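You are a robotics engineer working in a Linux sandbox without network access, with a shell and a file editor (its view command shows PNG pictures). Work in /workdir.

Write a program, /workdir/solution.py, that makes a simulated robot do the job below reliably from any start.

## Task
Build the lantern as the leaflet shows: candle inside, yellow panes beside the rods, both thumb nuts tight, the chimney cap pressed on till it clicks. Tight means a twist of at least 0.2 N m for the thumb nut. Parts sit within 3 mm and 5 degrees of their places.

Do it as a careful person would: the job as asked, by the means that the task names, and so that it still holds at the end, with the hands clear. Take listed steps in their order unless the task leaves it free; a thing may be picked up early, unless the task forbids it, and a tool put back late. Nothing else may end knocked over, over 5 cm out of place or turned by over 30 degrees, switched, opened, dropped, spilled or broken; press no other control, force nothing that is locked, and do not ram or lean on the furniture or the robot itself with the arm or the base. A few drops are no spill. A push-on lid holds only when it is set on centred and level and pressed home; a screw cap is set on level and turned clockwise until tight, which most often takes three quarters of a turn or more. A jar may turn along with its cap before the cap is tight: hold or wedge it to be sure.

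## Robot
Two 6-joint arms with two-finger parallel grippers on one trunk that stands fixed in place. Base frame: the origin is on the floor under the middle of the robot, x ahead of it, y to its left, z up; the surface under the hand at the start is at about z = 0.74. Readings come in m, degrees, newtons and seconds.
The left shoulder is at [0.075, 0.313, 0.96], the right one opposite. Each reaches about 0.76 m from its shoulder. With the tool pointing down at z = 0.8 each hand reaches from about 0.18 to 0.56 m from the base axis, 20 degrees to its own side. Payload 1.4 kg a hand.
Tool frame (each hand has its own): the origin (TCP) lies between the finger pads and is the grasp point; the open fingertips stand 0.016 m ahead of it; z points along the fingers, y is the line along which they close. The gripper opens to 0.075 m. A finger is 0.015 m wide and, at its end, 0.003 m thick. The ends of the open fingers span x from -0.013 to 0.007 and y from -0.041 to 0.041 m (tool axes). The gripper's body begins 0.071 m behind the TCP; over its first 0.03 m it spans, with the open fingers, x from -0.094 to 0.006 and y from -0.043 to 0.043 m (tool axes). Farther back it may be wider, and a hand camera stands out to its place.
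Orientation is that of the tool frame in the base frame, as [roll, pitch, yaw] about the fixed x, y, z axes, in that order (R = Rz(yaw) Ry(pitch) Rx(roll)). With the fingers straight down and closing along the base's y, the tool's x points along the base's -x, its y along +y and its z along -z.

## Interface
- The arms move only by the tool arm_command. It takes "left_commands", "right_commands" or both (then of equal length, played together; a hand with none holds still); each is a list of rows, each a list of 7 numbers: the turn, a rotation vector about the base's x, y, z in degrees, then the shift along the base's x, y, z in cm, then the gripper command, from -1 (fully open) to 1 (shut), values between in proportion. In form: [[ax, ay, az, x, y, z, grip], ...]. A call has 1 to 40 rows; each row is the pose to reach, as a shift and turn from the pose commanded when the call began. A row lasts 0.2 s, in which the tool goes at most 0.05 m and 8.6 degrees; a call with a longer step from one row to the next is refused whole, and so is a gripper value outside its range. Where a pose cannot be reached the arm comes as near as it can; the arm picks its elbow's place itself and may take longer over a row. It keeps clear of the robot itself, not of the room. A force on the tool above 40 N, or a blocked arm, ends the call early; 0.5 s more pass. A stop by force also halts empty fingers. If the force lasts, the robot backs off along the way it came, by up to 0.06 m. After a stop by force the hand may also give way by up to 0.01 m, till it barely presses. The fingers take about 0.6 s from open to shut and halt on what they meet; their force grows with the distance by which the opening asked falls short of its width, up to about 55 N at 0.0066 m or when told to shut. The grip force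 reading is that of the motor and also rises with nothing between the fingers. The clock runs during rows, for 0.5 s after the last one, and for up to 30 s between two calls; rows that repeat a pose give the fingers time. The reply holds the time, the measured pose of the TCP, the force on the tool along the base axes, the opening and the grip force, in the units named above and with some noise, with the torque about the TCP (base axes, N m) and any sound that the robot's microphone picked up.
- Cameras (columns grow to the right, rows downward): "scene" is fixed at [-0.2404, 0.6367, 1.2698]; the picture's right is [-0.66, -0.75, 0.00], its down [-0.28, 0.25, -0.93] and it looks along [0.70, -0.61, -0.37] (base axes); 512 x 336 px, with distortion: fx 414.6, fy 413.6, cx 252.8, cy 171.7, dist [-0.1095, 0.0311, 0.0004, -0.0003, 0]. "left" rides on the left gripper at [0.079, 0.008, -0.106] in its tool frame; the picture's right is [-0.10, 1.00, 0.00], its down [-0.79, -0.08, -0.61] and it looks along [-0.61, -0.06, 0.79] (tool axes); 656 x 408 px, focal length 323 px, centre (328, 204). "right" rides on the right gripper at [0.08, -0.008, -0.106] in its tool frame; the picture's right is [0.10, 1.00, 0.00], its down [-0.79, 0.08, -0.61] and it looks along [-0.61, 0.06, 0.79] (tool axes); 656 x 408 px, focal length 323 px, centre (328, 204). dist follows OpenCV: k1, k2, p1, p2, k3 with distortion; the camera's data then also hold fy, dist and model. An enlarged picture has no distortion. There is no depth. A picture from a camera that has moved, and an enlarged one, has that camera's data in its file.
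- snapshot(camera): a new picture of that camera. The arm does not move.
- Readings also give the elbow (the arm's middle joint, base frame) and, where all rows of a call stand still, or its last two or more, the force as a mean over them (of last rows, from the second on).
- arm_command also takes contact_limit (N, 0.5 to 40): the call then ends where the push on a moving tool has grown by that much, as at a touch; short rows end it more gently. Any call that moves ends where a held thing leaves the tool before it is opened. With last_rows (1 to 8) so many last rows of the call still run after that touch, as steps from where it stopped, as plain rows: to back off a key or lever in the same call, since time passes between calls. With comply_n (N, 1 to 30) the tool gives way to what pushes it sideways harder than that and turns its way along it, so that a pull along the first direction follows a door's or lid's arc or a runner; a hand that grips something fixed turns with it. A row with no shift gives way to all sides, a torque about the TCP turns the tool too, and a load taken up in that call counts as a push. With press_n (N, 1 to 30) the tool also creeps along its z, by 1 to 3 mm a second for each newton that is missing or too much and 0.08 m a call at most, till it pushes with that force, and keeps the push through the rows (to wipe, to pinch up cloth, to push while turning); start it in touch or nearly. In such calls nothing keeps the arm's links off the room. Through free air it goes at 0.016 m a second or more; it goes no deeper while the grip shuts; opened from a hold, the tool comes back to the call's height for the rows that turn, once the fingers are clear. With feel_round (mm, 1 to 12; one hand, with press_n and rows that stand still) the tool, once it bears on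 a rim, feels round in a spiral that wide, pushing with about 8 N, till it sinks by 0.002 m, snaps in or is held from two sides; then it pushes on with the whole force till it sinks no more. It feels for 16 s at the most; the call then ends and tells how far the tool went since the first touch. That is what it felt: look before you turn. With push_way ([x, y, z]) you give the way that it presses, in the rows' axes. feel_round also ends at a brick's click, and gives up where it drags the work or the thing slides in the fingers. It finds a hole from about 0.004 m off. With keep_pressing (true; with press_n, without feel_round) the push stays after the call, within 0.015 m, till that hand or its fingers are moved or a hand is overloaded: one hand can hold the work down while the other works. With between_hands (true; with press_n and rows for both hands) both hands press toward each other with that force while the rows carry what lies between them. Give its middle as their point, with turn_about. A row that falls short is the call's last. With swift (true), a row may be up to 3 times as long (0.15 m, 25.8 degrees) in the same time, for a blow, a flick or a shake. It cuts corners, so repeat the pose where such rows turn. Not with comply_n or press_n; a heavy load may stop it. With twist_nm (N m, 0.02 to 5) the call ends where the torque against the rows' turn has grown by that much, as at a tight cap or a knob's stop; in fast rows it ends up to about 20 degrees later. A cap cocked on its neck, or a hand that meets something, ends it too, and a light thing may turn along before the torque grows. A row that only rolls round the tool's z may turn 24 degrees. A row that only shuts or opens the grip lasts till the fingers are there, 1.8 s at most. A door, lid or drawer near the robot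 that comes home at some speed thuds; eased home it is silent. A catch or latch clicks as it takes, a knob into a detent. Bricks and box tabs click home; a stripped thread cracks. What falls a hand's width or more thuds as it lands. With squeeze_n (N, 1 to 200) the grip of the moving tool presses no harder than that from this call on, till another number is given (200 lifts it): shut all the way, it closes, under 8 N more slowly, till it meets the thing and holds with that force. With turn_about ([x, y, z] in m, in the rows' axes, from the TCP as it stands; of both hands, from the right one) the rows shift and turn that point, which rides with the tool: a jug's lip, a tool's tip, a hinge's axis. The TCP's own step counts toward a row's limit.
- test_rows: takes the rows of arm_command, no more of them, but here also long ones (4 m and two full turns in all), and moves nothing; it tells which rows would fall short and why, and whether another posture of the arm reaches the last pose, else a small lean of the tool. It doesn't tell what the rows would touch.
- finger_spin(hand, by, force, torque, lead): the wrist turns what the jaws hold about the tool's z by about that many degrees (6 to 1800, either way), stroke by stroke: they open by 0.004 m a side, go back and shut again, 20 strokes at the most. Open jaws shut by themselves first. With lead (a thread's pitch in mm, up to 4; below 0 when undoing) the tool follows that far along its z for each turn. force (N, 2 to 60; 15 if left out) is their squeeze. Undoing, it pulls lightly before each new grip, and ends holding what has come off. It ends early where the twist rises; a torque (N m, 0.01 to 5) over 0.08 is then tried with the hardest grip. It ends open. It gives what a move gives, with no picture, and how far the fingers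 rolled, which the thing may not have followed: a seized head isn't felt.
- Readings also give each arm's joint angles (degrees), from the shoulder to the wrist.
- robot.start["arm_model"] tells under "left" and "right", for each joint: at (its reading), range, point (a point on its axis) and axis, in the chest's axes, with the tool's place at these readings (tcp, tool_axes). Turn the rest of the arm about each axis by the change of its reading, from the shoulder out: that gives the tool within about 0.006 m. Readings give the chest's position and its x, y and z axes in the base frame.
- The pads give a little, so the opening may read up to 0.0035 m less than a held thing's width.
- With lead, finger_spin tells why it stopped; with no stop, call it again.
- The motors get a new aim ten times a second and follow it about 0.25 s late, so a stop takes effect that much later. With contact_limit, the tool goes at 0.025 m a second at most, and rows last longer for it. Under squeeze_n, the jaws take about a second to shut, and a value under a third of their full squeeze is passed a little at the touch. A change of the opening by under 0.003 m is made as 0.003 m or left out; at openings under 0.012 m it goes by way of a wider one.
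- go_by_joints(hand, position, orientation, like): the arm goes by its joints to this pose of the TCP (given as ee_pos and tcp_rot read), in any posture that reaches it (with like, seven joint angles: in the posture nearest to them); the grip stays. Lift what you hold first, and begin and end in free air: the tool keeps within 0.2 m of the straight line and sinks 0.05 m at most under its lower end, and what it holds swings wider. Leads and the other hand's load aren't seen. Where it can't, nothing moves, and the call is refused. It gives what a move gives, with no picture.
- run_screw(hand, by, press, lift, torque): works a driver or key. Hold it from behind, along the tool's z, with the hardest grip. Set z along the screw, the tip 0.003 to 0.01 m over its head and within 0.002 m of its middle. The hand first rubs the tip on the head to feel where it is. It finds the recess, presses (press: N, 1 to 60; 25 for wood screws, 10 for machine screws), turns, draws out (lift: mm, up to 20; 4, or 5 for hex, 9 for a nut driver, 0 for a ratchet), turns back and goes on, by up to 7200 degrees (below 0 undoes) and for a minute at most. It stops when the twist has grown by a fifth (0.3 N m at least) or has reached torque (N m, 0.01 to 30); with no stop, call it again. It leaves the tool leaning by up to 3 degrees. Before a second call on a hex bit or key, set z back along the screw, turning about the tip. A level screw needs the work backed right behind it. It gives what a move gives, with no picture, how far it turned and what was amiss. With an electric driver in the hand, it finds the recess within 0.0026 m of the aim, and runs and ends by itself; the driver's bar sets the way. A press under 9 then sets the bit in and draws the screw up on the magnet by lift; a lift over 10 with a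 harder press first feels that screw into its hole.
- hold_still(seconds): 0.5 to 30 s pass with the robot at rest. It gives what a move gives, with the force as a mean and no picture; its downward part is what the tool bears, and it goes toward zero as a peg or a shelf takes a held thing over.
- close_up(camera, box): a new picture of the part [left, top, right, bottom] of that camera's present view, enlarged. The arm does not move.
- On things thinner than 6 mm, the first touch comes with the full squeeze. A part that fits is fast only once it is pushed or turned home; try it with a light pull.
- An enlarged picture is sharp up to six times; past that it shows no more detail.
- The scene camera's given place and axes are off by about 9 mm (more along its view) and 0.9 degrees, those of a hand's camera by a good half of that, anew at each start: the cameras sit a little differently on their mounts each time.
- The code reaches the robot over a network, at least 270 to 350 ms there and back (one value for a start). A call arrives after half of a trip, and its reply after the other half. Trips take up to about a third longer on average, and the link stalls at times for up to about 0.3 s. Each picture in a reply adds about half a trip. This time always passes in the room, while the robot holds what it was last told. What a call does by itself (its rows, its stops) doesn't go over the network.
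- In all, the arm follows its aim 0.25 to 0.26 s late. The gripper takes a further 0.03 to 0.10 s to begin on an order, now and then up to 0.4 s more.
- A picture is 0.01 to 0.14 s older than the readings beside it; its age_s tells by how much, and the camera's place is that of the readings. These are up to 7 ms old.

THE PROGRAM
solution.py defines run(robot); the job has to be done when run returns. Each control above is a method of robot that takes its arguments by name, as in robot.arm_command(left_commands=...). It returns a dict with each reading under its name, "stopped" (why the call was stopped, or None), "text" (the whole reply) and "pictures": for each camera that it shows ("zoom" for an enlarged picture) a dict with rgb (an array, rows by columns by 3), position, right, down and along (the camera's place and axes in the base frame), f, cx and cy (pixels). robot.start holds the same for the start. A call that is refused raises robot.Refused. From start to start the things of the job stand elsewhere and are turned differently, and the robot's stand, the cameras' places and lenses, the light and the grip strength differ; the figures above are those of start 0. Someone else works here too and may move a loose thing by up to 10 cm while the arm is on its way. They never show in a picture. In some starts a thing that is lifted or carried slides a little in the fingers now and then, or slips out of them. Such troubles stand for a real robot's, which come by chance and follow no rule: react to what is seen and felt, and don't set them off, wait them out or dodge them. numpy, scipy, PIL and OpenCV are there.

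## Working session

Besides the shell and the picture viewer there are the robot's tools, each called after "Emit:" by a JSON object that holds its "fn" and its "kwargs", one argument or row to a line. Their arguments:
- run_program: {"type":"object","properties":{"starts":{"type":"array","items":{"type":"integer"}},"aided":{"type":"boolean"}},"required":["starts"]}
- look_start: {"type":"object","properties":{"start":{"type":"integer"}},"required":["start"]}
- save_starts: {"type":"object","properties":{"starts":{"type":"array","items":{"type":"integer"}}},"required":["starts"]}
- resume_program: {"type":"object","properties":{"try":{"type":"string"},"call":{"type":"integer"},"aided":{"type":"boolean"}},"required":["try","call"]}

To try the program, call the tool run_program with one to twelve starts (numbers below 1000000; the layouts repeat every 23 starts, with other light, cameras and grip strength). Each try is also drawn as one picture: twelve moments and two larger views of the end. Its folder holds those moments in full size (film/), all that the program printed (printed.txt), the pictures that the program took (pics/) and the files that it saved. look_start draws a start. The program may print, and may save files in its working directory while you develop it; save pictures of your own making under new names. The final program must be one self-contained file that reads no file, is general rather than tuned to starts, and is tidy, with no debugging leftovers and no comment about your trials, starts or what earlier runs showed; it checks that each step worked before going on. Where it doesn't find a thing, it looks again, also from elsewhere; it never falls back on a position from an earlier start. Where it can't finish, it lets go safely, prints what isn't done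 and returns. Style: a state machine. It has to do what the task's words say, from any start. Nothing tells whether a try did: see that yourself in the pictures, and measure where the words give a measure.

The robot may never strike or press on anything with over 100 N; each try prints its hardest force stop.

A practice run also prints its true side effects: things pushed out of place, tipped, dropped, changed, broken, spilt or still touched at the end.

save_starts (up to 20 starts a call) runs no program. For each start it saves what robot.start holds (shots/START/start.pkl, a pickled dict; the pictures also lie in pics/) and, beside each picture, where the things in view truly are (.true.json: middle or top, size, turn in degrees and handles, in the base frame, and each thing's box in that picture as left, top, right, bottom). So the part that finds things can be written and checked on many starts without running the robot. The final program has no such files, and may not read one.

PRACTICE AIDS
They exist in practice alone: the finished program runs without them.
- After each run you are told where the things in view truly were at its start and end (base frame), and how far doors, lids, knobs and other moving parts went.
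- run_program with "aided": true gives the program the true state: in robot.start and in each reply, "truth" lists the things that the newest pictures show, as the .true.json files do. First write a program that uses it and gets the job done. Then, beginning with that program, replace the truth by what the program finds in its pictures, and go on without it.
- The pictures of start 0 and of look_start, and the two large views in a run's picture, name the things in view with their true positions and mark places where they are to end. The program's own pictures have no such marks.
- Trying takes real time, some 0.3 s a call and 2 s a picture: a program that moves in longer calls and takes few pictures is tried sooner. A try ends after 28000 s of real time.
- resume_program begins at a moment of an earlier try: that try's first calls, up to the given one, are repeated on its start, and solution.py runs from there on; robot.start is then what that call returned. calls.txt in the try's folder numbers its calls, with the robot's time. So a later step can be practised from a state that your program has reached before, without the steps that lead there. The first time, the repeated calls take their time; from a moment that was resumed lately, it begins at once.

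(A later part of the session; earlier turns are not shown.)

View /workdir/tmp/a.png

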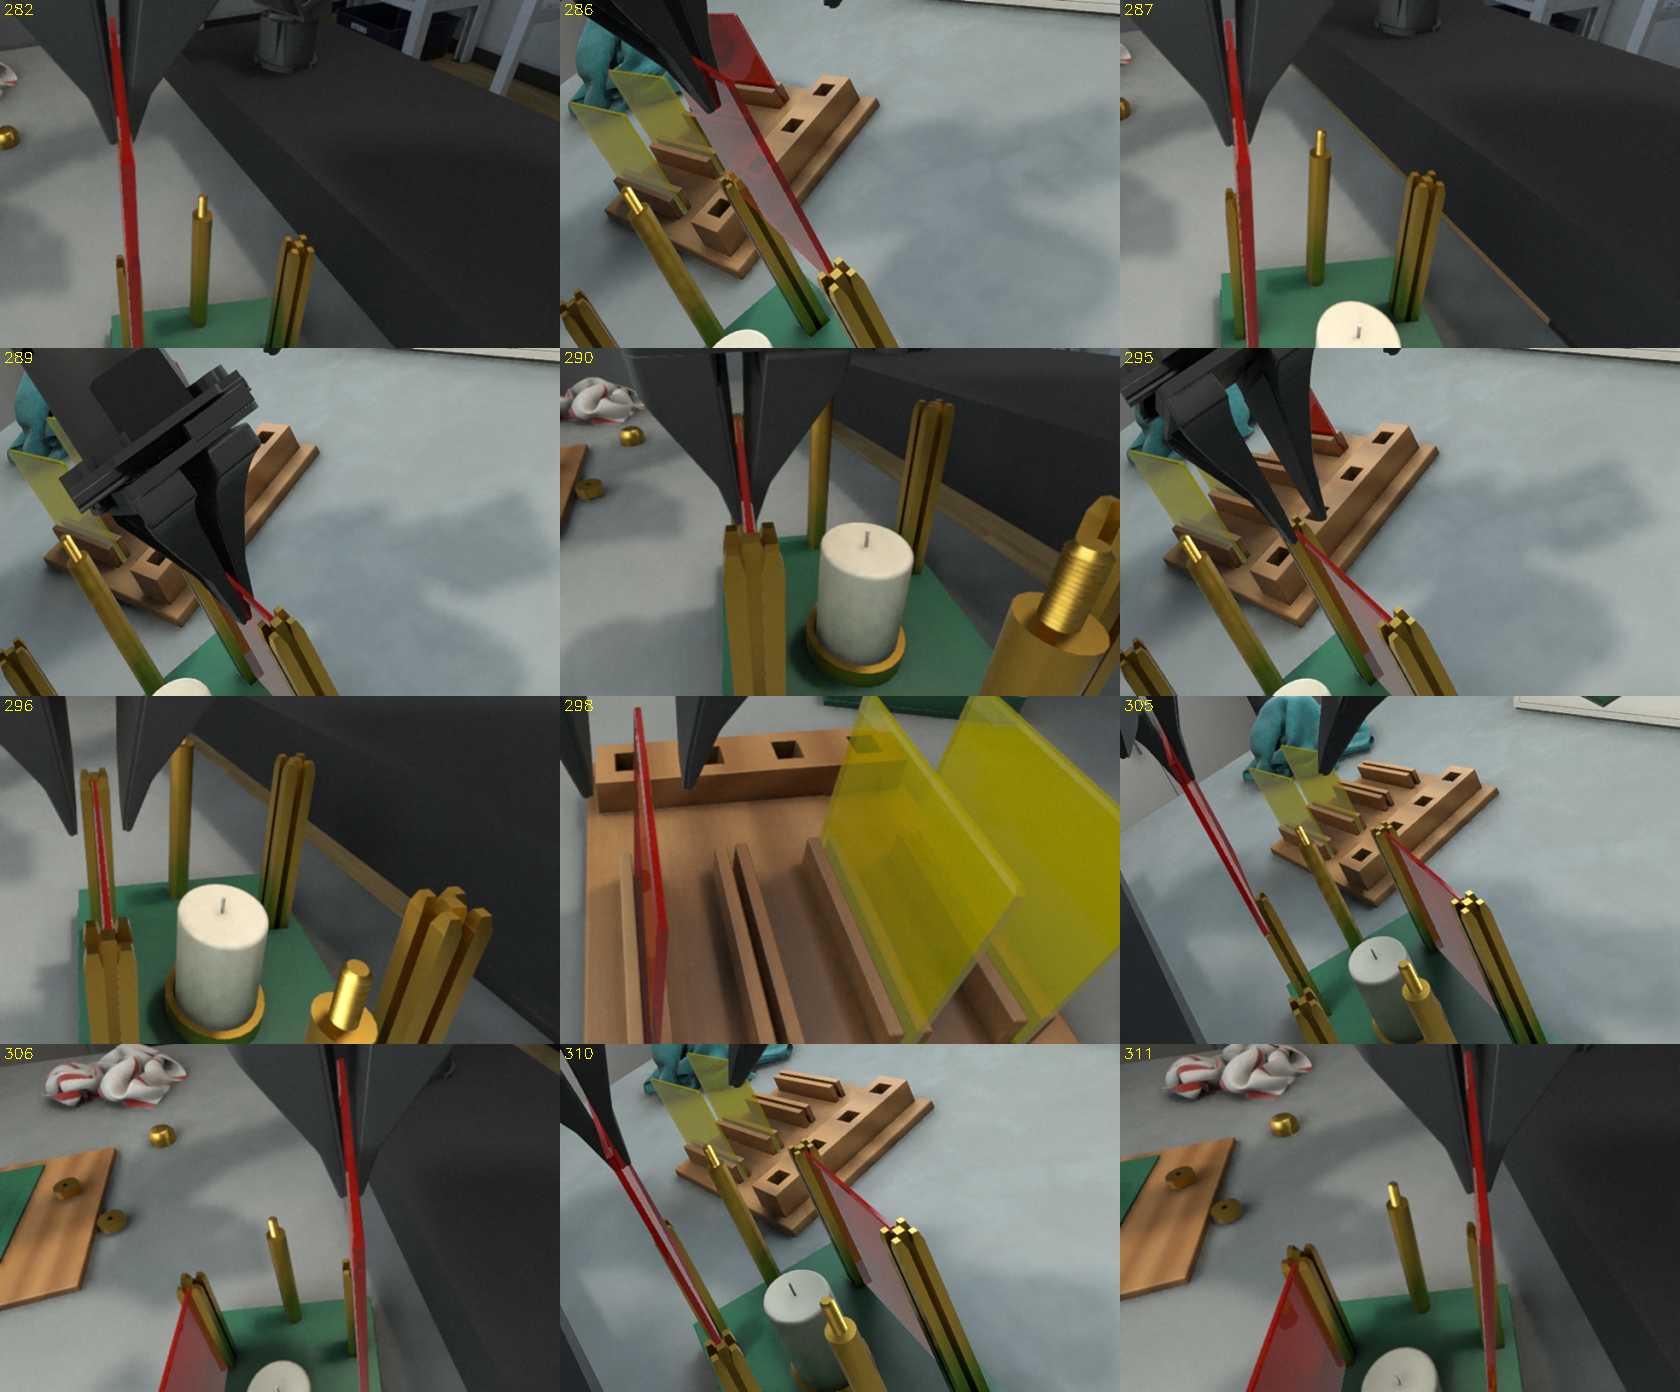

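```bash
cd /workdir; cat dev/main.py; grep -n "def checkpoint" -A25 dev/tail.py; grep -n "def load" -A22 dev/tail.py; ls -d runs/06[01]_* runs/054_* runs/058_*; nproc; grep -n "observe .* pane" runs/06[01]_*/trace.txt | sed -E 's/.*runs\/([0-9_a-z]+)\/.*observe (\w+) pane share ([0-9.]+) n ([0-9]+) \[\[ *([0-9.]+) +(-?[0-9.]+) +([0-9.]+) *\].*vs truth (.*)/\1 \2 \3 \4 x\5 z\7 \8/' | awk '{z=substr($6,2); if (z>800) print}' | head -150
```

```text
def against_truth(w, thing, T):
    """the fitted pose's centre relative to the base, less the true one (base axes, mm)"""
    b = truth('lantern base'); nm = {'post': 'grooved post', 'red pane': 'red glass', 'yellow pane': 'yellow glass', 'candle': 'candle', 'roof': 'lantern roof', 'nut': 'thumb nut', 'cap': 'chimney cap'}[thing.kind.name]
    ts = truth(nm)
    if not b or not ts: return ''
    rel = apply(T, thing.shape.middle) - w.base.centre
    t = min(ts, key=lambda t: length(np.subtract(t['centre'], b[0]['centre']) - rel))
    return f"vs truth {((rel - np.subtract(t['centre'], b[0]['centre'])) * 1e3).round(1)} tilt {t.get('tilt')}"

def checkpoint(job, state):
    os.makedirs('ck', exist_ok=True); job.state = state
    if state == 'fetch': DEV['fresh'] = job.part.local is job.part.slot
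    dump(job, f"ck/{DEV['robot'].calls}.pkl"); say('=====', state, job.part.kind.name if job.part and state in ('fetch', 'regrip') else '')
    if 'lookouts' in CONFIG and state == 'choose':
        say('things', *(f"{t.kind.name} {fmt(t.pose)}" for t in job.things if t.parent is None))
        for k, (arm, picture) in enumerate(job.lookouts(job.right)): dump((picture, DEV['robot'].truth), f'dbg/lookout{k}.pkl')
        return True
    return CONFIG.get('until') in (state, f'{state}:{job.part and job.part.kind.name}') or job.setbacks > int(CONFIG.get('setbacks', 99)) or os.path.exists('/workdir/STOP')

def run(robot):
    robot = DEV['robot'] = Wrap(robot)
    for k in CONFIG.get('skip', '').split(','): FITTINGS.pop(k.replace('_', ' '), None)
    try:
        if 'ck' in CONFIG:
            job = load('/workdir/runs/' + CONFIG['ck'] + '.pkl'); robot.calls = int(CONFIG['ck'].split('/')[-1])
            if 'do' in CONFIG: exec(open(f"/workdir/dev/{CONFIG['do']}.py").read(), globals(), globals().update(job=job, robot=robot) or globals())
            state = CONFIG.get('state', job.state)
        else:
            job, state = Job(robot), 'survey'
        job.work(state)
        if 'after' in CONFIG: exec(open(f"/workdir/dev/{CONFIG['after']}.py").read(), globals().update(job=job, robot=robot) or globals())
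        say('END')
    except Exception:
        import traceback; say(traceback.format_exc())
    print(' ' * 2500)

if 'drop' in CONFIG:
    DROPS = [int(v) for v in CONFIG['drop'].split(',')]
    _stand_by, LANDED = Job.stand_by, []
    def stand_by(self, arm, place):
        n = sum(t.fitted for t in self.things)
        if n not in DROPS or not DEV.get('fresh'): return _stand_by(self, arm, place)
        DROPS.remove(n); r = DEV['robot']; thing = arm.held
        rng = np.random.default_rng(int(abs(r.start['left_ee_pos'][0]) * 1e4) + n + int(CONFIG.get('seed', 0)))
        T = self.holding(arm, place, FITTINGS[thing.kind.name].entry + 14 * MM)
        self.travel(self.other(arm), self.watching(arm, place, T))
        path = self.route(arm, T)
        if path is None: self.park(self.other(arm)); path = self.route(arm, T)
        k = int(rng.integers(0, 6)); real = r.r
        class Opener:
            def arm_command(s, **kw):
                rows = kw[arm.hand + '_commands'][:k + 2]
                for row in rows[k:]: row[6] = arm.grip_for((thing.kind.width + 16) * MM)
                return real.arm_command(**{arm.hand + '_commands': rows})
        r.r = Opener()
        with suppress(Trouble): arm.play(path)
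        r.r = real; arm.take_stock(); arm.grip = arm.grip_for((thing.kind.width + 16) * MM)
        r.hold_still(seconds=1)
        for cam in ('scene', 'right', 'left'):
            r.snapshot(camera=cam)
            say('dropped', k, cam, arm.pose, [(t['centre'], t.get('yaw'), t.get('tilt')) for t in truth(thing.kind.name.split()[-1]) if t.get('tilt', 0) > 2 or t['centre'][2] > 0.817 and 'stand' not in t['name']])
        if 'pretend' in CONFIG:
            arm.held = arm.busy_with = None; arm.move(rise(arm.pose, 0.03))
            self.things.remove(thing); pics = [self.look_round(arm, 0)]
            ts = [t for t in truth(thing.kind.name.split()[0] + ' glass') if all(length(np.subtract(t['centre'], c)) > 0.012 for c in LANDED + [o.centre for o in self.things if o.shape is PANE and not o.fitted])]
            spot = vec(*ts[0]['centre']) if ts else self.rack.centre; LANDED.append(spot.copy()); trs = list(r.truth)
            spot = spot + rng.normal(size=3) * 0.012; tried = []
            points = spot + 0.05 * np.vstack([np.eye(3), -np.eye(3)]) * (1, 1, 0.4)
            for viewer, el in ((arm, 70), (arm, 54), (arm, 36), (arm, 54), (self.right, 50)):
                with suppress(Trouble):
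                    self.travel(viewer, self.vantage(viewer, (), points, 0.28, el, tried=tried))
                    pics.append(self.look(viewer, spot + 2.5 * (points - spot), 3.5)); pics[-1].blockers = self.blockers(viewer, ()); tried.append(unit(spot - pics[-1].eye))
            self.park(self.right)
            dump((pics, trs + list(r.truth), thing.kind, spot, LANDED[-1], self), f'dbg/drop{n}.pkl')
            say('landed', k, [(t['name'][:3], t['centre'], t.get('yaw'), t.get('tilt'), t.get('foot_top_z')) for t in truth('glass') if t.get('tilt', 0) > 3 or abs(t['centre'][2] - 0.802) > 0.002], self.rack.pose)
            self.things.append(thing); thing.parent, thing.local, thing.fitted = self.base, place, True
            self.part = None
            if not DROPS: self.setbacks = 1000
        raise Trouble('dropped on purpose')
    Job.stand_by = stand_by
69:def checkpoint(job, name):
70-    os.makedirs('ck', exist_ok=True)
71-    dump(job, f"ck/{DEV['robot'].calls}.pkl"); say('=====', name)
72-
73-def truth(name): return [t for t in DEV['robot'].truth or [] if name in t['name']]
52:def load(f): return U(open(f, 'rb')).load()
53-Picture.__getstate__ = lambda s: dict(data=dict(rgb=cv2.imencode('.png', s.rgb)[1], f=s.f, cx=s.centre[0] + .5, cy=s.centre[1] + .5), place=s.place, slack=s.slack,
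54-                                      blockers=s.blockers, clear=cv2.imencode('.png', s.clear)[1], tag=getattr(s, 'tag', None))
55-def _set(s, d):
56-    d['data']['rgb'] = cv2.imdecode(d['data']['rgb'], 1); s.__init__(d['data'], d['place'], d['slack'])
57-    s.blockers, s.clear, s.tag = d['blockers'], cv2.imdecode(d['clear'], 0), d['tag']
58-Picture.__setstate__ = _set
59-Shape.__getstate__ = lambda s: {k: getattr(s, k) for k in ('lines', 'circles', 'cones', 'solids', 'smooth')}
60-Shape.smooth = False
61-
62-def note(label, pictures, shape, fit, *more):
63-    if 'robot' not in DEV: return
64-    n = DEV['robot'].calls
65-    say(label, *((f"share {fit.share:.2f} n {fit.count}", fit.pose) if fit else ('none',)), *more)
66-    os.makedirs('dbg', exist_ok=True)
67-    dump((label, pictures, shape, fit, more, DEV['robot'].truth), f"dbg/{n:03d}_{label.replace(' ', '_')}.pkl")
68-
69-def checkpoint(job, name):
70-    os.makedirs('ck', exist_ok=True)
71-    dump(job, f"ck/{DEV['robot'].calls}.pkl"); say('=====', name)
72-
73-def truth(name): return [t for t in DEV['robot'].truth or [] if name in t['name']]
runs/054_start301
runs/054_start302
runs/054_start303
runs/054_start304
runs/054_start305
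runs/054_start306
runs/054_start307
runs/054_start308
runs/058_start309
runs/058_start310
runs/058_start311
runs/058_start312
runs/058_start313
runs/058_start314
runs/058_start315
runs/058_start316
runs/058_start317
runs/058_start318
runs/060_start319
runs/060_start320
runs/060_start321
runs/060_start322
runs/060_start323
runs/060_start324
runs/060_start325
runs/060_start326
runs/060_start327
runs/060_start328
runs/061_start329
runs/061_start330
runs/061_start331
runs/061_start332
runs/061_start333
runs/061_start334
2
runs/060_start319/trace.txt:212:249 t552 observe red pane share 0.92 n 289 [[333.4 -15.6 896.6] yaw -94.6 lean 0.4] [-1.22 -0.36  0.92 -0.34 -0.16  0.53]  
runs/060_start319/trace.txt:217:253 t559 observe red pane share 0.90 n 282 [[332.3 -19.  860.9] yaw -95.7 lean 0.3] [ 0.48 -0.22  0.79  0.04  0.5  -0.09]  
runs/060_start319/trace.txt:222:259 t569 observe red pane share 0.90 n 106 [[332.7 -19.  762.9] yaw -95.5 lean 0.1] [ 0.   -0.22 -1.14  0.07 -0.02 -0.02]  
runs/060_start319/trace.txt:231:271 t607 observe red pane share 0.99 n 276 [[234.7  -8.  898.7] yaw -94.6 lean 1.2] [-1.26 -0.64  2.22 -0.29 -1.3   0.42]  
runs/060_start319/trace.txt:237:276 t617 observe red pane share 0.95 n 257 [[233.5 -10.7 860.1] yaw -95.6 lean 0.1] [ 0.69 -0.18 -0.42  0.05  0.01 -0.12]  
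runs/060_start319/trace.txt:242:282 t627 observe red pane share 0.90 n 119 [[233.5  -9.8 763. ] yaw -95.4 lean 0.1] [ 0.    0.06 -0.95 -0.02 -0.07 -0.05]  
runs/060_start319/trace.txt:251:293 t660 observe yellow pane share 0.96 n 270 [[277.5 -64.8 899. ] yaw -4.6 lean 0.5] [-2.22 -1.54  1.58 -0.1  -0.38  0.27]  
runs/060_start319/trace.txt:258:299 t675 observe yellow pane share 0.96 n 276 [[279.7 -64.2 860.4] yaw -5.2 lean 0.4] [ 0.89  0.66 -0.6  -0.21 -0.46  0.07]  
runs/060_start319/trace.txt:263:305 t688 observe yellow pane share 0.95 n 116 [[278.4 -64.2 763.9] yaw -5.3 lean 0.1] [-0.01  0.36 -0.07 -0.12  0.07  0.09]  
runs/060_start319/trace.txt:272:315 t714 observe yellow pane share 0.95 n 267 [[287.5  33.5 900.3] yaw -5.0 lean 0.9] [ 0.15 -0.6   0.84 -0.34 -0.15  0.28]  
runs/060_start319/trace.txt:278:320 t724 observe yellow pane share 0.95 n 254 [[286.6  35.3 858.6] yaw -5.6 lean 0.2] [-0.39 -0.58  0.04  0.06 -0.25 -0.12]  
runs/060_start319/trace.txt:283:326 t734 observe yellow pane share 0.88 n 122 [[287.6  35.3 763.7] yaw -5.3 lean 0.1] [-0.04  0.14 -0.29 -0.05  0.02  0.08]  
runs/060_start320/trace.txt:183:223 t476 observe red pane share 0.94 n 303 [[337.  -14.3 897.2] yaw -92.3 lean 0.2] [-0.78  0.46  1.39 -0.05 -0.29 -0.46]  
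runs/060_start320/trace.txt:190:229 t488 observe red pane share 0.93 n 296 [[335.8 -17.3 862. ] yaw -92.6 lean 0.5] [ 1.06 -0.37  1.08  0.09  0.43 -0.1 ]  
runs/060_start320/trace.txt:195:235 t499 observe red pane share 0.89 n 113 [[336.7 -16.5 763.2] yaw -92.3 lean 0.1] [-0.01  0.29 -0.77 -0.08 -0.04 -0.  ]  
runs/060_start320/trace.txt:204:247 t534 observe red pane share 0.98 n 283 [[237.5 -12.5 899.8] yaw -92.6 lean 1.2] [ 0.87  0.27  3.41 -0.19 -1.56 -0.49]  
runs/060_start320/trace.txt:211:253 t548 observe red pane share 0.95 n 245 [[235.6 -13.9 857.9] yaw -92.6 lean 0.2] [ 1.06 -0.24 -0.92 -0.14  0.08 -0.18]  
runs/060_start320/trace.txt:216:259 t558 observe red pane share 0.92 n 113 [[236.6 -12.8 762.9] yaw -92.3 lean 0.0] [-0.    0.07 -1.12 -0.02  0.02 -0.02]  
runs/060_start320/trace.txt:225:269 t583 observe yellow pane share 0.89 n 328 [[282.2 -63.8 897.9] yaw 176.9 lean 0.8] [ 0.56  0.18 -0.25 -0.   -0.33 -0.7 ]  
runs/060_start320/trace.txt:232:275 t596 observe yellow pane share 0.96 n 335 [[284.3 -65.2 862.8] yaw 177.4 lean 0.3] [ 0.32  0.11  1.83 -0.07  0.21 -0.07]  
runs/060_start320/trace.txt:237:281 t607 observe yellow pane share 0.77 n 138 [[284.7 -64.8 763.8] yaw 177.7 lean 0.1] [ 0.02 -0.03 -0.21  0.02 -0.09 -0.05]  
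runs/060_start320/trace.txt:246:291 t635 observe yellow pane share 0.98 n 265 [[288.2  35.8 900.5] yaw 177.3 lean 0.3] [ 2.31  0.67  1.47  0.15 -0.31 -0.82]  
runs/060_start320/trace.txt:253:297 t648 observe yellow pane share 0.97 n 285 [[289.2  35.5 861.4] yaw 177.9 lean 0.3] [-0.25 -0.46 -0.03 -0.22  0.03 -0.17]  
runs/060_start320/trace.txt:258:303 t658 observe yellow pane share 0.79 n 133 [[288.6  35.5 763.9] yaw 178.0 lean 0.2] [ 0.   -0.3  -0.12  0.09 -0.12  0.2 ]  
runs/060_start321/trace.txt:178:210 t472 observe red pane share 0.93 n 258 [[336.7  -7.3 897.8] yaw -82.6 lean 0.2] [-1.58  0.84  1.12  0.03  0.26  0.43]  
runs/060_start321/trace.txt:184:215 t482 observe red pane share 0.94 n 260 [[337.2 -19.8 869.6] yaw -83.8 lean 1.6] [ 1.34 -1.84  1.06  0.13  0.09 -0.13]  
runs/060_start321/trace.txt:191:222 t499 observe red pane share 0.98 n 241 [[335.4  -8.6 860.4] yaw -83.5 lean 0.2] [-1.24  1.32 -0.48 -0.04  0.05  0.03]  
runs/060_start321/trace.txt:196:228 t510 observe red pane share 0.95 n 110 [[335.  -10.5 763.3] yaw -83.5 lean 0.1] [ 0.    0.25 -0.7  -0.07  0.09  0.01]  
runs/060_start322/trace.txt:207:234 t501 observe red pane share 0.94 n 286 [[335.2 -19.9 897.5] yaw -100.6 lean 0.8] [-2.05 -0.12  1.26 -0.26 -0.81  0.34]  
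runs/060_start322/trace.txt:212:238 t508 observe red pane share 0.93 n 275 [[333.8 -23.3 861.4] yaw -101.7 lean 0.7] [-1.27  0.14 -0.15  0.17  0.8  -0.18]  
runs/060_start322/trace.txt:217:244 t518 observe red pane share 0.90 n 127 [[333.4 -24.3 763. ] yaw -101.4 lean 0.0] [-0.02  0.14 -1.02 -0.04 -0.01  0.  ]  
runs/060_start322/trace.txt:226:256 t555 observe red pane share 0.96 n 278 [[234.   -3.4 898.1] yaw -100.9 lean 1.5] [ 0.54  0.03  1.36 -0.12 -1.14  0.14]  
runs/060_start322/trace.txt:233:262 t568 observe red pane share 0.94 n 260 [[235.3  -4.2 861.4] yaw -101.3 lean 0.1] [-0.5  -0.28  0.78 -0.08  0.13 -0.08]  
runs/060_start322/trace.txt:238:268 t579 observe red pane share 0.99 n 115 [[235.6  -4.3 763.5] yaw -101.4 lean 0.1] [-0.01  0.28 -0.45 -0.08 -0.01  0.02]  
runs/060_start322/trace.txt:247:279 t612 observe yellow pane share 0.97 n 273 [[275.7 -62.2 898.3] yaw -10.7 lean 0.8] [-0.12 -0.37  1.16 -0.14 -0.39  0.19]  
runs/060_start322/trace.txt:253:284 t623 observe yellow pane share 0.92 n 267 [[273.7 -63.  859.8] yaw -11.7 lean 0.2] [-0.54 -0.45 -0.41  0.15  0.   -0.22]  
runs/060_start322/trace.txt:258:290 t635 observe yellow pane share 0.89 n 126 [[274.2 -63.3 763.6] yaw -11.5 lean 0.1] [-0.01 -0.08 -0.38  0.02 -0.06 -0.08]  
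runs/060_start322/trace.txt:267:300 t663 observe yellow pane share 0.96 n 281 [[295.1  34.4 897.9] yaw -11.0 lean 0.8] [-0.46  0.12  0.74 -0.21 -0.55  0.27]  
runs/060_start322/trace.txt:272:304 t670 observe yellow pane share 0.94 n 310 [[293.2  34.4 861.5] yaw -11.7 lean 0.1] [-0.63 -0.56  0.29  0.04  0.14 -0.22]  
runs/060_start322/trace.txt:277:310 t681 observe yellow pane share 0.79 n 146 [[293.9  34.7 763.8] yaw -11.4 lean 0.0] [-0.03 -0.05 -0.21  0.    0.01  0.09]  
runs/060_start323/trace.txt:181:215 t464 observe red pane share 0.88 n 272 [[329.1  -1.1 898.1] yaw -79.2 lean 0.6] [-1.02  0.1   1.92 -0.06  0.27  0.48]  
runs/060_start323/trace.txt:186:219 t471 observe red pane share 0.93 n 262 [[330.5  -4.9 858.8] yaw -80.5 lean 0.2] [ 0.7  -0.63  0.5  -0.01  0.1  -0.07]  
runs/060_start323/trace.txt:191:225 t482 observe red pane share 0.91 n 104 [[331.1  -4.7 763.5] yaw -80.5 lean 0.0] [-0.01 -0.07 -0.55  0.02 -0.03 -0.05]  
runs/060_start323/trace.txt:200:237 t517 observe red pane share 0.86 n 299 [[233.7 -18.1 899.4] yaw -79.5 lean 0.2] [-1.58  0.36  2.24 -0.13 -0.1   0.58]  
runs/060_start323/trace.txt:207:243 t530 observe red pane share 0.93 n 286 [[231.7 -22.3 860.5] yaw -80.6 lean 0.6] [ 0.84 -0.05  1.03 -0.33 -0.31 -0.03]  
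runs/060_start323/trace.txt:212:249 t543 observe red pane share 0.87 n 108 [[232.4 -21.4 762.5] yaw -80.5 lean 0.1] [ 0.   -0.21 -1.53  0.07 -0.02 -0.02]  
runs/060_start323/trace.txt:221:260 t576 observe yellow pane share 0.96 n 306 [[293.6 -62.6 898.5] yaw 9.8 lean 0.4] [-0.04 -0.82  1.74 -0.04 -0.35  0.02]  
< truncated lines 190-197 >
...aw 78.9 lean 0.0] [ 0.    0.07 -0.34 -0.01 -0.01 -0.  ]  
runs/060_start324/trace.txt:206:236 t492 observe red pane share 0.98 n 112 [[330.3 -26.6 762.8] yaw 79.0 lean 0.1] [-0.    0.12 -1.19 -0.04  0.05  0.08]  
runs/060_start324/trace.txt:215:246 t517 observe red pane share 0.91 n 289 [[231.6  -9.3 891.5] yaw 79.2 lean 0.3] [-0.69 -0.36 -1.72  0.02 -0.07 -0.16]  
runs/060_start324/trace.txt:222:252 t530 observe red pane share 0.90 n 271 [[232.2  -6.3 860.1] yaw 79.0 lean 0.6] [ 0.93  0.67 -0.38 -0.12 -0.76 -0.25]  
runs/060_start324/trace.txt:227:255 t536 observe red pane share 0.87 n 14 [[232.5  -7.7 761.4] yaw 78.9 lean 0.0] [ 0.   -0.04 -0.02  0.01 -0.    0.01]  
runs/060_start324/trace.txt:231:260 t542 observe red pane share 1.00 n 125 [[232.7  -7.6 763.6] yaw 79.0 lean 0.1] [-0.   -0.2  -0.41  0.06 -0.01  0.07]  
runs/060_start324/trace.txt:240:270 t570 observe yellow pane share 0.95 n 271 [[272.  -66.1 898.4] yaw 169.0 lean 0.2] [-0.69  0.02  0.81 -0.06  0.03  0.07]  
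runs/060_start324/trace.txt:247:276 t585 observe yellow pane share 0.90 n 305 [[270.5 -66.8 859.5] yaw 168.5 lean 0.2] [ 1.08  0.94  0.77  0.01  0.02 -0.31]  
runs/060_start324/trace.txt:252:282 t595 observe yellow pane share 0.89 n 125 [[271.9 -65.9 763.9] yaw 168.9 lean 0.1] [ 0.   -0.16 -0.11  0.05 -0.07 -0.01]  
runs/060_start324/trace.txt:261:292 t621 observe yellow pane share 0.95 n 270 [[290.2  31.1 897.9] yaw 169.2 lean 0.3] [ 1.03  0.01  0.99  0.06 -0.09 -0.06]  
runs/060_start324/trace.txt:268:298 t634 observe yellow pane share 0.95 n 259 [[290.7  31.9 860.8] yaw 168.5 lean 0.3] [ 0.42  0.35  0.01 -0.14 -0.12 -0.26]  
runs/060_start324/trace.txt:273:304 t645 observe yellow pane share 0.78 n 133 [[291.2  32.3 763.8] yaw 168.9 lean 0.0] [ 0.02 -0.09 -0.16  0.04 -0.    0.11]  
runs/060_start325/trace.txt:179:221 t479 observe red pane share 0.95 n 269 [[330.9 -22.5 898.8] yaw -103.2 lean 0.5] [-1.08  0.11  1.88 -0.04  0.31  0.34]  
runs/060_start325/trace.txt:186:227 t492 observe red pane share 0.95 n 258 [[329.8 -26.8 862.4] yaw -104.4 lean 0.4] [ 0.24 -0.44  0.6   0.05 -0.22 -0.17]  
runs/060_start325/trace.txt:191:233 t503 observe red pane share 0.98 n 129 [[329.8 -25.9 762.9] yaw -104.0 lean 0.1] [ 0.   -0.28 -1.13  0.08  0.01  0.02]  
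runs/060_start325/trace.txt:200:245 t541 observe red pane share 0.93 n 267 [[235.    1.6 895.6] yaw -103.4 lean 1.4] [-2.05  0.1   0.63 -0.21  1.06  0.41]  
runs/060_start325/trace.txt:206:250 t551 observe red pane share 0.91 n 246 [[232.6  -1.  858.4] yaw -104.1 lean 0.2] [-0.32 -0.22 -0.02 -0.04  0.12 -0.14]  
runs/060_start325/trace.txt:211:256 t562 observe red pane share 0.98 n 133 [[233.   -1.7 764.1] yaw -104.1 lean 0.0] [-0.   -0.09  0.11  0.03  0.01 -0.04]  
runs/060_start325/trace.txt:220:267 t595 observe yellow pane share 0.90 n 249 [[268.8 -62.9 896.7] yaw -13.6 lean 1.3] [-0.44 -0.72  0.71 -0.88 -0.61  0.07]  
runs/060_start325/trace.txt:225:271 t602 observe yellow pane share 0.84 n 259 [[269.5 -62.8 862.3] yaw -14.1 lean 0.3] [ 0.12  0.22  0.11 -0.01 -0.32 -0.02]  
runs/060_start325/trace.txt:230:277 t613 observe yellow pane share 0.99 n 132 [[269.6 -62.4 764. ] yaw -14.0 lean 0.0] [ 0.    0.09  0.01 -0.04 -0.01 -0.  ]  
runs/060_start325/trace.txt:239:287 t643 observe yellow pane share 0.93 n 245 [[294.2  35.  898.6] yaw -13.4 lean 1.0] [-0.16 -0.33  0.53 -0.17 -0.71  0.29]  
runs/060_start325/trace.txt:245:292 t653 observe yellow pane share 0.88 n 264 [[292.9  34.1 860.2] yaw -14.0 lean 0.4] [-0.07 -0.62  0.21 -0.03  0.12 -0.02]  
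runs/060_start325/trace.txt:250:298 t663 observe yellow pane share 0.77 n 135 [[293.8  34.8 763.9] yaw -14.0 lean 0.1] [ 0.    0.38 -0.07 -0.12  0.03 -0.01]  
runs/060_start326/trace.txt:175:207 t431 observe red pane share 0.96 n 283 [[336.  -22.5 899. ] yaw -103.0 lean 1.3] [-1.51  0.39  2.33  0.33  0.96  0.02]  
runs/060_start326/trace.txt:182:213 t444 observe red pane share 0.93 n 267 [[331.2 -28.4 860.1] yaw -103.5 lean 0.2] [ 0.58  0.21  0.91 -0.01 -0.02 -0.05]  
runs/060_start326/trace.txt:187:216 t449 observe red pane share 0.85 n 26 [[332.1 -27.8 765.5] yaw -103.5 lean 0.1] [-0.    0.03 -0.48  0.1   0.08 -0.06]  
runs/060_start326/trace.txt:192:219 t452 observe red pane share 0.84 n 26 [[332.2 -28.  765.4] yaw -103.4 lean 0.1] [-0.    0.09 -0.24  0.09  0.08 -0.06]  
runs/060_start326/trace.txt:196:224 t458 observe red pane share 0.91 n 115 [[332.3 -27.9 762.7] yaw -103.3 lean 0.1] [-0.01  0.2  -1.26 -0.06  0.01  0.03]  
runs/060_start326/trace.txt:205:236 t494 observe red pane share 0.92 n 301 [[237.   -1.7 897.6] yaw -102.8 lean 0.2] [-1.28  0.6   2.31  0.03 -0.46 -0.03]  
runs/060_start326/trace.txt:210:240 t501 observe red pane share 0.93 n 273 [[234.4  -5.  859.5] yaw -103.6 lean 0.3] [ 0.59 -0.18  0.06 -0.1  -0.5  -0.29]  
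runs/060_start326/trace.txt:215:246 t512 observe red pane share 0.96 n 94 [[234.5  -4.6 763.1] yaw -103.5 lean 0.0] [-0.   -0.03 -0.9   0.01  0.01 -0.07]  
runs/060_start326/trace.txt:224:257 t545 observe yellow pane share 0.93 n 278 [[272.1 -64.9 892. ] yaw -13.9 lean 2.0] [ 0.03 -0.71 -4.23  0.17 -1.97 -0.69]  
runs/060_start326/trace.txt:229:261 t554 observe yellow pane share 0.94 n 291 [[272.3 -65.5 862.8] yaw -13.4 lean 0.5] [ 0.27  0.16  0.74 -0.03 -0.21  0.15]  
runs/060_start326/trace.txt:234:267 t566 observe yellow pane share 0.95 n 144 [[271.7 -65.2 763.9] yaw -13.3 lean 0.1] [-0.01 -0.08 -0.08  0.01  0.08  0.09]  
runs/060_start326/trace.txt:243:277 t592 observe yellow pane share 0.94 n 272 [[298.5  32.7 894.4] yaw -13.3 lean 2.0] [ 0.37  0.05 -2.49 -0.13 -1.43 -0.13]  
runs/060_start326/trace.txt:248:281 t599 observe yellow pane share 0.94 n 285 [[294.2  31.9 861.1] yaw -13.6 lean 0.3] [ 0.42 -0.11  0.17  0.02  0.14 -0.07]  
runs/060_start326/trace.txt:253:287 t609 observe yellow pane share 0.93 n 135 [[294.7  32.1 763.8] yaw -13.4 lean 0.1] [-0.01 -0.11 -0.24  0.02  0.06  0.05]  
runs/060_start327/trace.txt:215:268 t607 observe red pane share 0.82 n 274 [[334.6   3.2 896.5] yaw -77.2 lean 0.6] [-0.87  0.13  1.97 -0.12 -0.11  0.16]  
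runs/060_start327/trace.txt:220:272 t614 observe red pane share 0.83 n 263 [[335.2  -1.5 861.8] yaw -77.7 lean 0.1] [ 0.62 -0.81  0.17  0.08 -0.02 -0.05]  
runs/060_start327/trace.txt:225:278 t624 observe red pane share 0.98 n 104 [[335.4  -0.9 763.4] yaw -77.7 lean 0.1] [-0.   -0.16 -0.6   0.04  0.04 -0.01]  
runs/060_start327/trace.txt:234:289 t654 observe red pane share 0.93 n 294 [[240.  -23.6 897.1] yaw -77.0 lean 0.2] [-0.07  0.2   3.   -0.1  -0.33  0.23]  
runs/060_start327/trace.txt:239:293 t661 observe red pane share 0.87 n 268 [[237.6 -21.5 860.3] yaw -77.8 lean 0.4] [-0.2  -0.28  0.04  0.13  0.3  -0.15]  
runs/060_start327/trace.txt:244:299 t672 observe red pane share 0.93 n 122 [[237.6 -22.4 763.6] yaw -77.8 lean 0.1] [-0.   -0.07 -0.45  0.02  0.05 -0.02]  
runs/060_start327/trace.txt:253:309 t700 observe yellow pane share 0.85 n 278 [[297.9 -61.3 898.8] yaw 12.4 lean 0.7] [-0.8  -0.84  1.55 -0.06 -0.45 -0.05]  
runs/060_start327/trace.txt:258:313 t707 observe yellow pane share 0.85 n 273 [[298.  -59.8 859.9] yaw 12.3 lean 0.2] [ 1.03  0.28 -0.12 -0.02 -0.02 -0.02]  
runs/060_start327/trace.txt:263:319 t717 observe yellow pane share 0.73 n 115 [[297.1 -60.3 763.9] yaw 12.3 lean 0.1] [-0.01  0.36 -0.13 -0.11  0.    0.02]  
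runs/060_start327/trace.txt:272:329 t746 observe yellow pane share 0.92 n 304 [[278.   35.7 896.1] yaw 12.4 lean 0.6] [ 0.24 -0.19  0.98 -0.24 -0.7   0.1 ]  
runs/060_start327/trace.txt:277:333 t753 observe yellow pane share 0.92 n 316 [[276.1  36.8 861.1] yaw 12.2 lean 0.2] [ 0.19 -0.29  0.46  0.18 -0.1  -0.29]  
runs/060_start327/trace.txt:282:339 t763 observe yellow pane share 0.76 n 139 [[275.7  37.4 763.9] yaw 12.5 lean 0.1] [-0.03  0.31 -0.12 -0.1   0.05  0.09]  
runs/060_start328/trace.txt:198:233 t503 observe red pane share 0.95 n 259 [[331.2  -4.6 897.1] yaw 98.7 lean 0.4] [ 1.31  0.05  0.32  0.2  -0.1   0.26]  
runs/060_start328/trace.txt:203:237 t510 observe red pane share 0.95 n 251 [[330.6  -8.  862.6] yaw 98.7 lean 0.4] [-0.72 -0.07  2.05 -0.14 -0.37 -0.03]  
runs/060_start328/trace.txt:208:243 t520 observe red pane share 0.92 n 106 [[330.7  -6.9 763.5] yaw 98.8 lean 0.0] [ 0.01  0.09 -0.53 -0.02  0.03 -0.03]  
runs/060_start328/trace.txt:217:253 t547 observe red pane share 0.91 n 280 [[232.8 -17.5 901. ] yaw 99.6 lean 0.3] [ 1.98 -0.24  0.91  0.28 -0.02  0.41]  
runs/060_start328/trace.txt:224:259 t560 observe red pane share 0.93 n 272 [[231.8 -21.7 860.2] yaw 98.6 lean 0.1] [ 0.1   0.69  0.52 -0.15 -0.01 -0.23]  
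runs/060_start328/trace.txt:229:265 t570 observe red pane share 0.99 n 111 [[231.8 -22.4 762.6] yaw 98.7 lean 0.0] [ 0.    0.1  -1.43 -0.03  0.   -0.13]  
runs/060_start328/trace.txt:238:275 t599 observe yellow pane share 0.98 n 278 [[287.  -64.2 899.4] yaw -171.2 lean 0.8] [ 1.46  0.52  1.5   0.19 -0.63  0.18]  
runs/060_start328/trace.txt:243:279 t606 observe yellow pane share 0.95 n 297 [[288.4 -64.4 860.7] yaw -171.3 lean 0.3] [ 0.18  0.11 -0.2  -0.14  0.16 -0.2 ]  
runs/060_start328/trace.txt:248:285 t616 observe yellow pane share 0.78 n 127 [[288.8 -64.1 763.8] yaw -171.1 lean 0.1] [ 0.02 -0.23 -0.17  0.08  0.02 -0.05]  
runs/060_start328/trace.txt:257:295 t645 observe yellow pane share 0.95 n 292 [[271.4  32.9 898.5] yaw -170.9 lean 0.7] [ 1.66  0.45  1.77  0.2  -0.31  0.09]  
runs/060_start328/trace.txt:262:299 t652 observe yellow pane share 0.93 n 278 [[272.7  33.9 861. ] yaw -171.0 lean 0.2] [-0.4   0.08 -0.11  0.04 -0.03  0.06]  
runs/060_start328/trace.txt:267:302 t657 observe yellow pane share 1.00 n 38 [[273.2  34.3 764.2] yaw -171.0 lean 0.1] [-0.01  0.22 -5.22 -0.06  0.13  0.01]  
runs/060_start328/trace.txt:271:307 t663 observe yellow pane share 0.83 n 133 [[273.1  34.8 763.7] yaw -170.9 lean 0.1] [ 0.06 -0.24 -0.28  0.08 -0.02  0.11]  
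runs/061_start329/trace.txt:204:248 t558 observe red pane share 0.89 n 281 [[334.9  -4.1 912.4] yaw -78.6 lean 0.1] [ 0.02  0.45  1.61 -0.2   0.01  0.  ]  
runs/061_start329/trace.txt:211:254 t572 observe red pane share 0.91 n 281 [[333.5  -6.7 860.3] yaw -79.2 lean 0.3] [ 0.25  0.13 -0.19 -0.15  0.07  0.1 ]  
runs/061_start329/trace.txt:216:260 t582 observe red pane share 0.87 n 114 [[334.   -5.4 763.3] yaw -79.0 lean 0.1] [ 0.   -0.22 -0.74  0.07 -0.02 -0.03]  
runs/061_start329/trace.txt:225:272 t620 observe red pane share 0.93 n 306 [[238.9 -23.6 913.8] yaw -79.2 lean 0.3] [-2.07  0.16  2.23 -0.1   0.03  0.  ]  
runs/061_start329/trace.txt:230:276 t627 observe red pane share 0.92 n 286 [[236.  -26.  860.4] yaw -79.2 lean 0.4] [ 0.06 -0.1   0.19 -0.04 -0.32 -0.06]  
runs/061_start329/trace.txt:235:282 t638 observe red pane share 1.00 n 104 [[236.1 -24.8 762.9] yaw -79.0 lean 0.0] [ 0.    0.01 -1.09  0.   -0.01 -0.01]  
runs/061_start329/trace.txt:244:293 t668 observe yellow pane share 0.90 n 282 [[293.7 -64.4 912.9] yaw 11.4 lean 0.6] [-0.18 -0.3   1.1  -0.08 -0.3   0.02]  
runs/061_start329/trace.txt:249:297 t676 observe yellow pane share 0.89 n 312 [[297.2 -68.6 870. ] yaw 10.8 lean 1.5] [-0.45 -0.17  0.29  0.05 -0.36 -0.09]  
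runs/061_start329/trace.txt:254:302 t688 observe yellow pane share 0.90 n 290 [[294.2 -64.3 859.7] yaw 10.9 lean 0.0] [-0.16 -0.06 -0.62  0.05  0.07 -0.18]  
runs/061_start329/trace.txt:259:308 t698 observe yellow pane share 0.78 n 119 [[294.5 -64.1 763.8] yaw 11.0 lean 0.2] [-0.01  0.33 -0.17 -0.1  -0.12  0.04]  
runs/061_start329/trace.txt:268:318 t726 observe yellow pane share 0.95 n 272 [[276.3  35.1 912.6] yaw 11.2 lean 0.7] [-0.25  0.07  0.47 -0.09 -0.48  0.05]  
runs/061_start329/trace.txt:273:322 t733 observe yellow pane share 0.93 n 292 [[274.3  32.9 858.6] yaw 10.8 lean 0.5] [-0.96 -0.41 -0.06  0.1  -0.09 -0.23]  
runs/061_start329/trace.txt:278:328 t744 observe yellow pane share 0.87 n 143 [[275.3  33.6 763.8] yaw 11.0 lean 0.0] [-0.01  0.   -0.25 -0.01  0.02 -0.01]  
runs/061_start330/trace.txt:188:222 t476 observe red pane share 0.89 n 298 [[333.2  -7.9 913.6] yaw -83.3 lean 0.1] [-0.48  0.22  2.33 -0.24 -0.22  0.51]  
runs/061_start330/trace.txt:193:226 t484 observe red pane share 0.88 n 292 [[331.1 -11.7 862.9] yaw -84.4 lean 0.3] [ 1.36 -0.73  0.2   0.04 -0.18 -0.25]  
runs/061_start330/trace.txt:198:232 t494 observe red pane share 0.87 n 107 [[331.7  -9.9 763.5] yaw -84.0 lean 0.0] [-0.   -0.14 -0.46  0.04  0.01 -0.01]  
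runs/061_start330/trace.txt:207:243 t527 observe red pane share 0.91 n 292 [[234.5 -18.4 915.1] yaw -83.4 lean 0.4] [ 0.24  0.4   2.85 -0.02  0.14  0.47]  
runs/061_start330/trace.txt:213:248 t537 observe red pane share 0.91 n 253 [[231.6 -20.9 858.9] yaw -84.1 lean 0.1] [ 0.69 -0.06  0.56 -0.03  0.01 -0.03]  
runs/061_start330/trace.txt:218:254 t547 observe red pane share 0.97 n 105 [[231.9 -20.4 762.4] yaw -84.1 lean 0.1] [ 0.   -0.21 -1.59  0.07 -0.01  0.  ]  
runs/061_start330/trace.txt:227:265 t579 observe yellow pane share 0.95 n 274 [[287.5 -63.8 912.7] yaw 6.9 lean 0.6] [ 0.75 -0.63  1.52 -0.21 -0.54  0.34]  
runs/061_start330/trace.txt:232:269 t588 observe yellow pane share 0.92 n 292 [[287.2 -65.1 862.2] yaw 5.8 lean 0.2] [ 0.07 -0.04 -0.12  0.2  -0.12 -0.25]  
runs/061_start330/trace.txt:237:275 t601 observe yellow pane share 0.75 n 127 [[286.9 -64.8 763.8] yaw 5.9 lean 0.1] [-0.01  0.34 -0.18 -0.11  0.09 -0.02]  
runs/061_start330/trace.txt:246:285 t626 observe yellow pane share 0.97 n 302 [[279.5  34.8 912.5] yaw 6.6 lean 1.3] [ 0.96 -0.14  1.25 -0.24 -0.52  0.37]  
runs/061_start330/trace.txt:253:291 t640 observe yellow pane share 0.92 n 319 [[276.1  33.7 859.2] yaw 5.8 lean 0.2] [-0.12 -0.42 -0.22  0.07  0.18 -0.08]  
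runs/061_start330/trace.txt:258:297 t650 observe yellow pane share 0.74 n 121 [[276.5  34.5 763.9] yaw 5.9 lean 0.1] [-0.    0.37 -0.11 -0.12  0.04  0.05]  
runs/061_start331/trace.txt:174:211 t472 observe red pane share 0.93 n 294 [[333.5 -22.1 914.4] yaw 78.8 lean 1.0] [ 0.9  -0.6   1.77 -0.16 -0.91 -0.3 ]  
runs/061_start331/trace.txt:181:217 t486 observe red pane share 0.94 n 277 [[331.4 -24.6 861.1] yaw 79.0 lean 0.3] [-0.86  0.65  0.59 -0.09  0.05 -0.1 ]  
runs/061_start331/trace.txt:186:220 t491 observe red pane share 0.72 n 25 [[331.5 -24.  766.2] yaw 79.2 lean 0.0] [ 0.03 -0.1   0.4  -0.03 -0.   -0.03]  
runs/061_start331/trace.txt:191:223 t494 observe red pane share 0.74 n 24 [[331.5 -24.1 766.1] yaw 79.2 lean 0.1] [-0.01 -0.09  0.35 -0.03 -0.05 -0.03]  
runs/061_start331/trace.txt:195:228 t502 observe red pane share 0.92 n 113 [[331.3 -24.  762.9] yaw 79.2 lean 0.0] [ 0.    0.14 -1.1  -0.04 -0.01 -0.07]  
runs/061_start331/trace.txt:204:238 t526 observe red pane share 0.95 n 297 [[232.9  -7.1 908.4] yaw 78.5 lean 0.6] [-0.41 -0.17 -0.78  0.09  0.18 -0.37]  
runs/061_start331/trace.txt:211:244 t539 observe red pane share 0.93 n 269 [[233.3  -6.6 860.7] yaw 79.2 lean 0.2] [ 0.07  0.23 -0.34 -0.06 -0.16 -0.03]  
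runs/061_start331/trace.txt:216:247 t545 observe red pane share 0.93 n 14 [[233.3  -5.2 762.1] yaw 79.2 lean 0.0] [-0.   -0.1  -0.26  0.03  0.    0.  ]  
```

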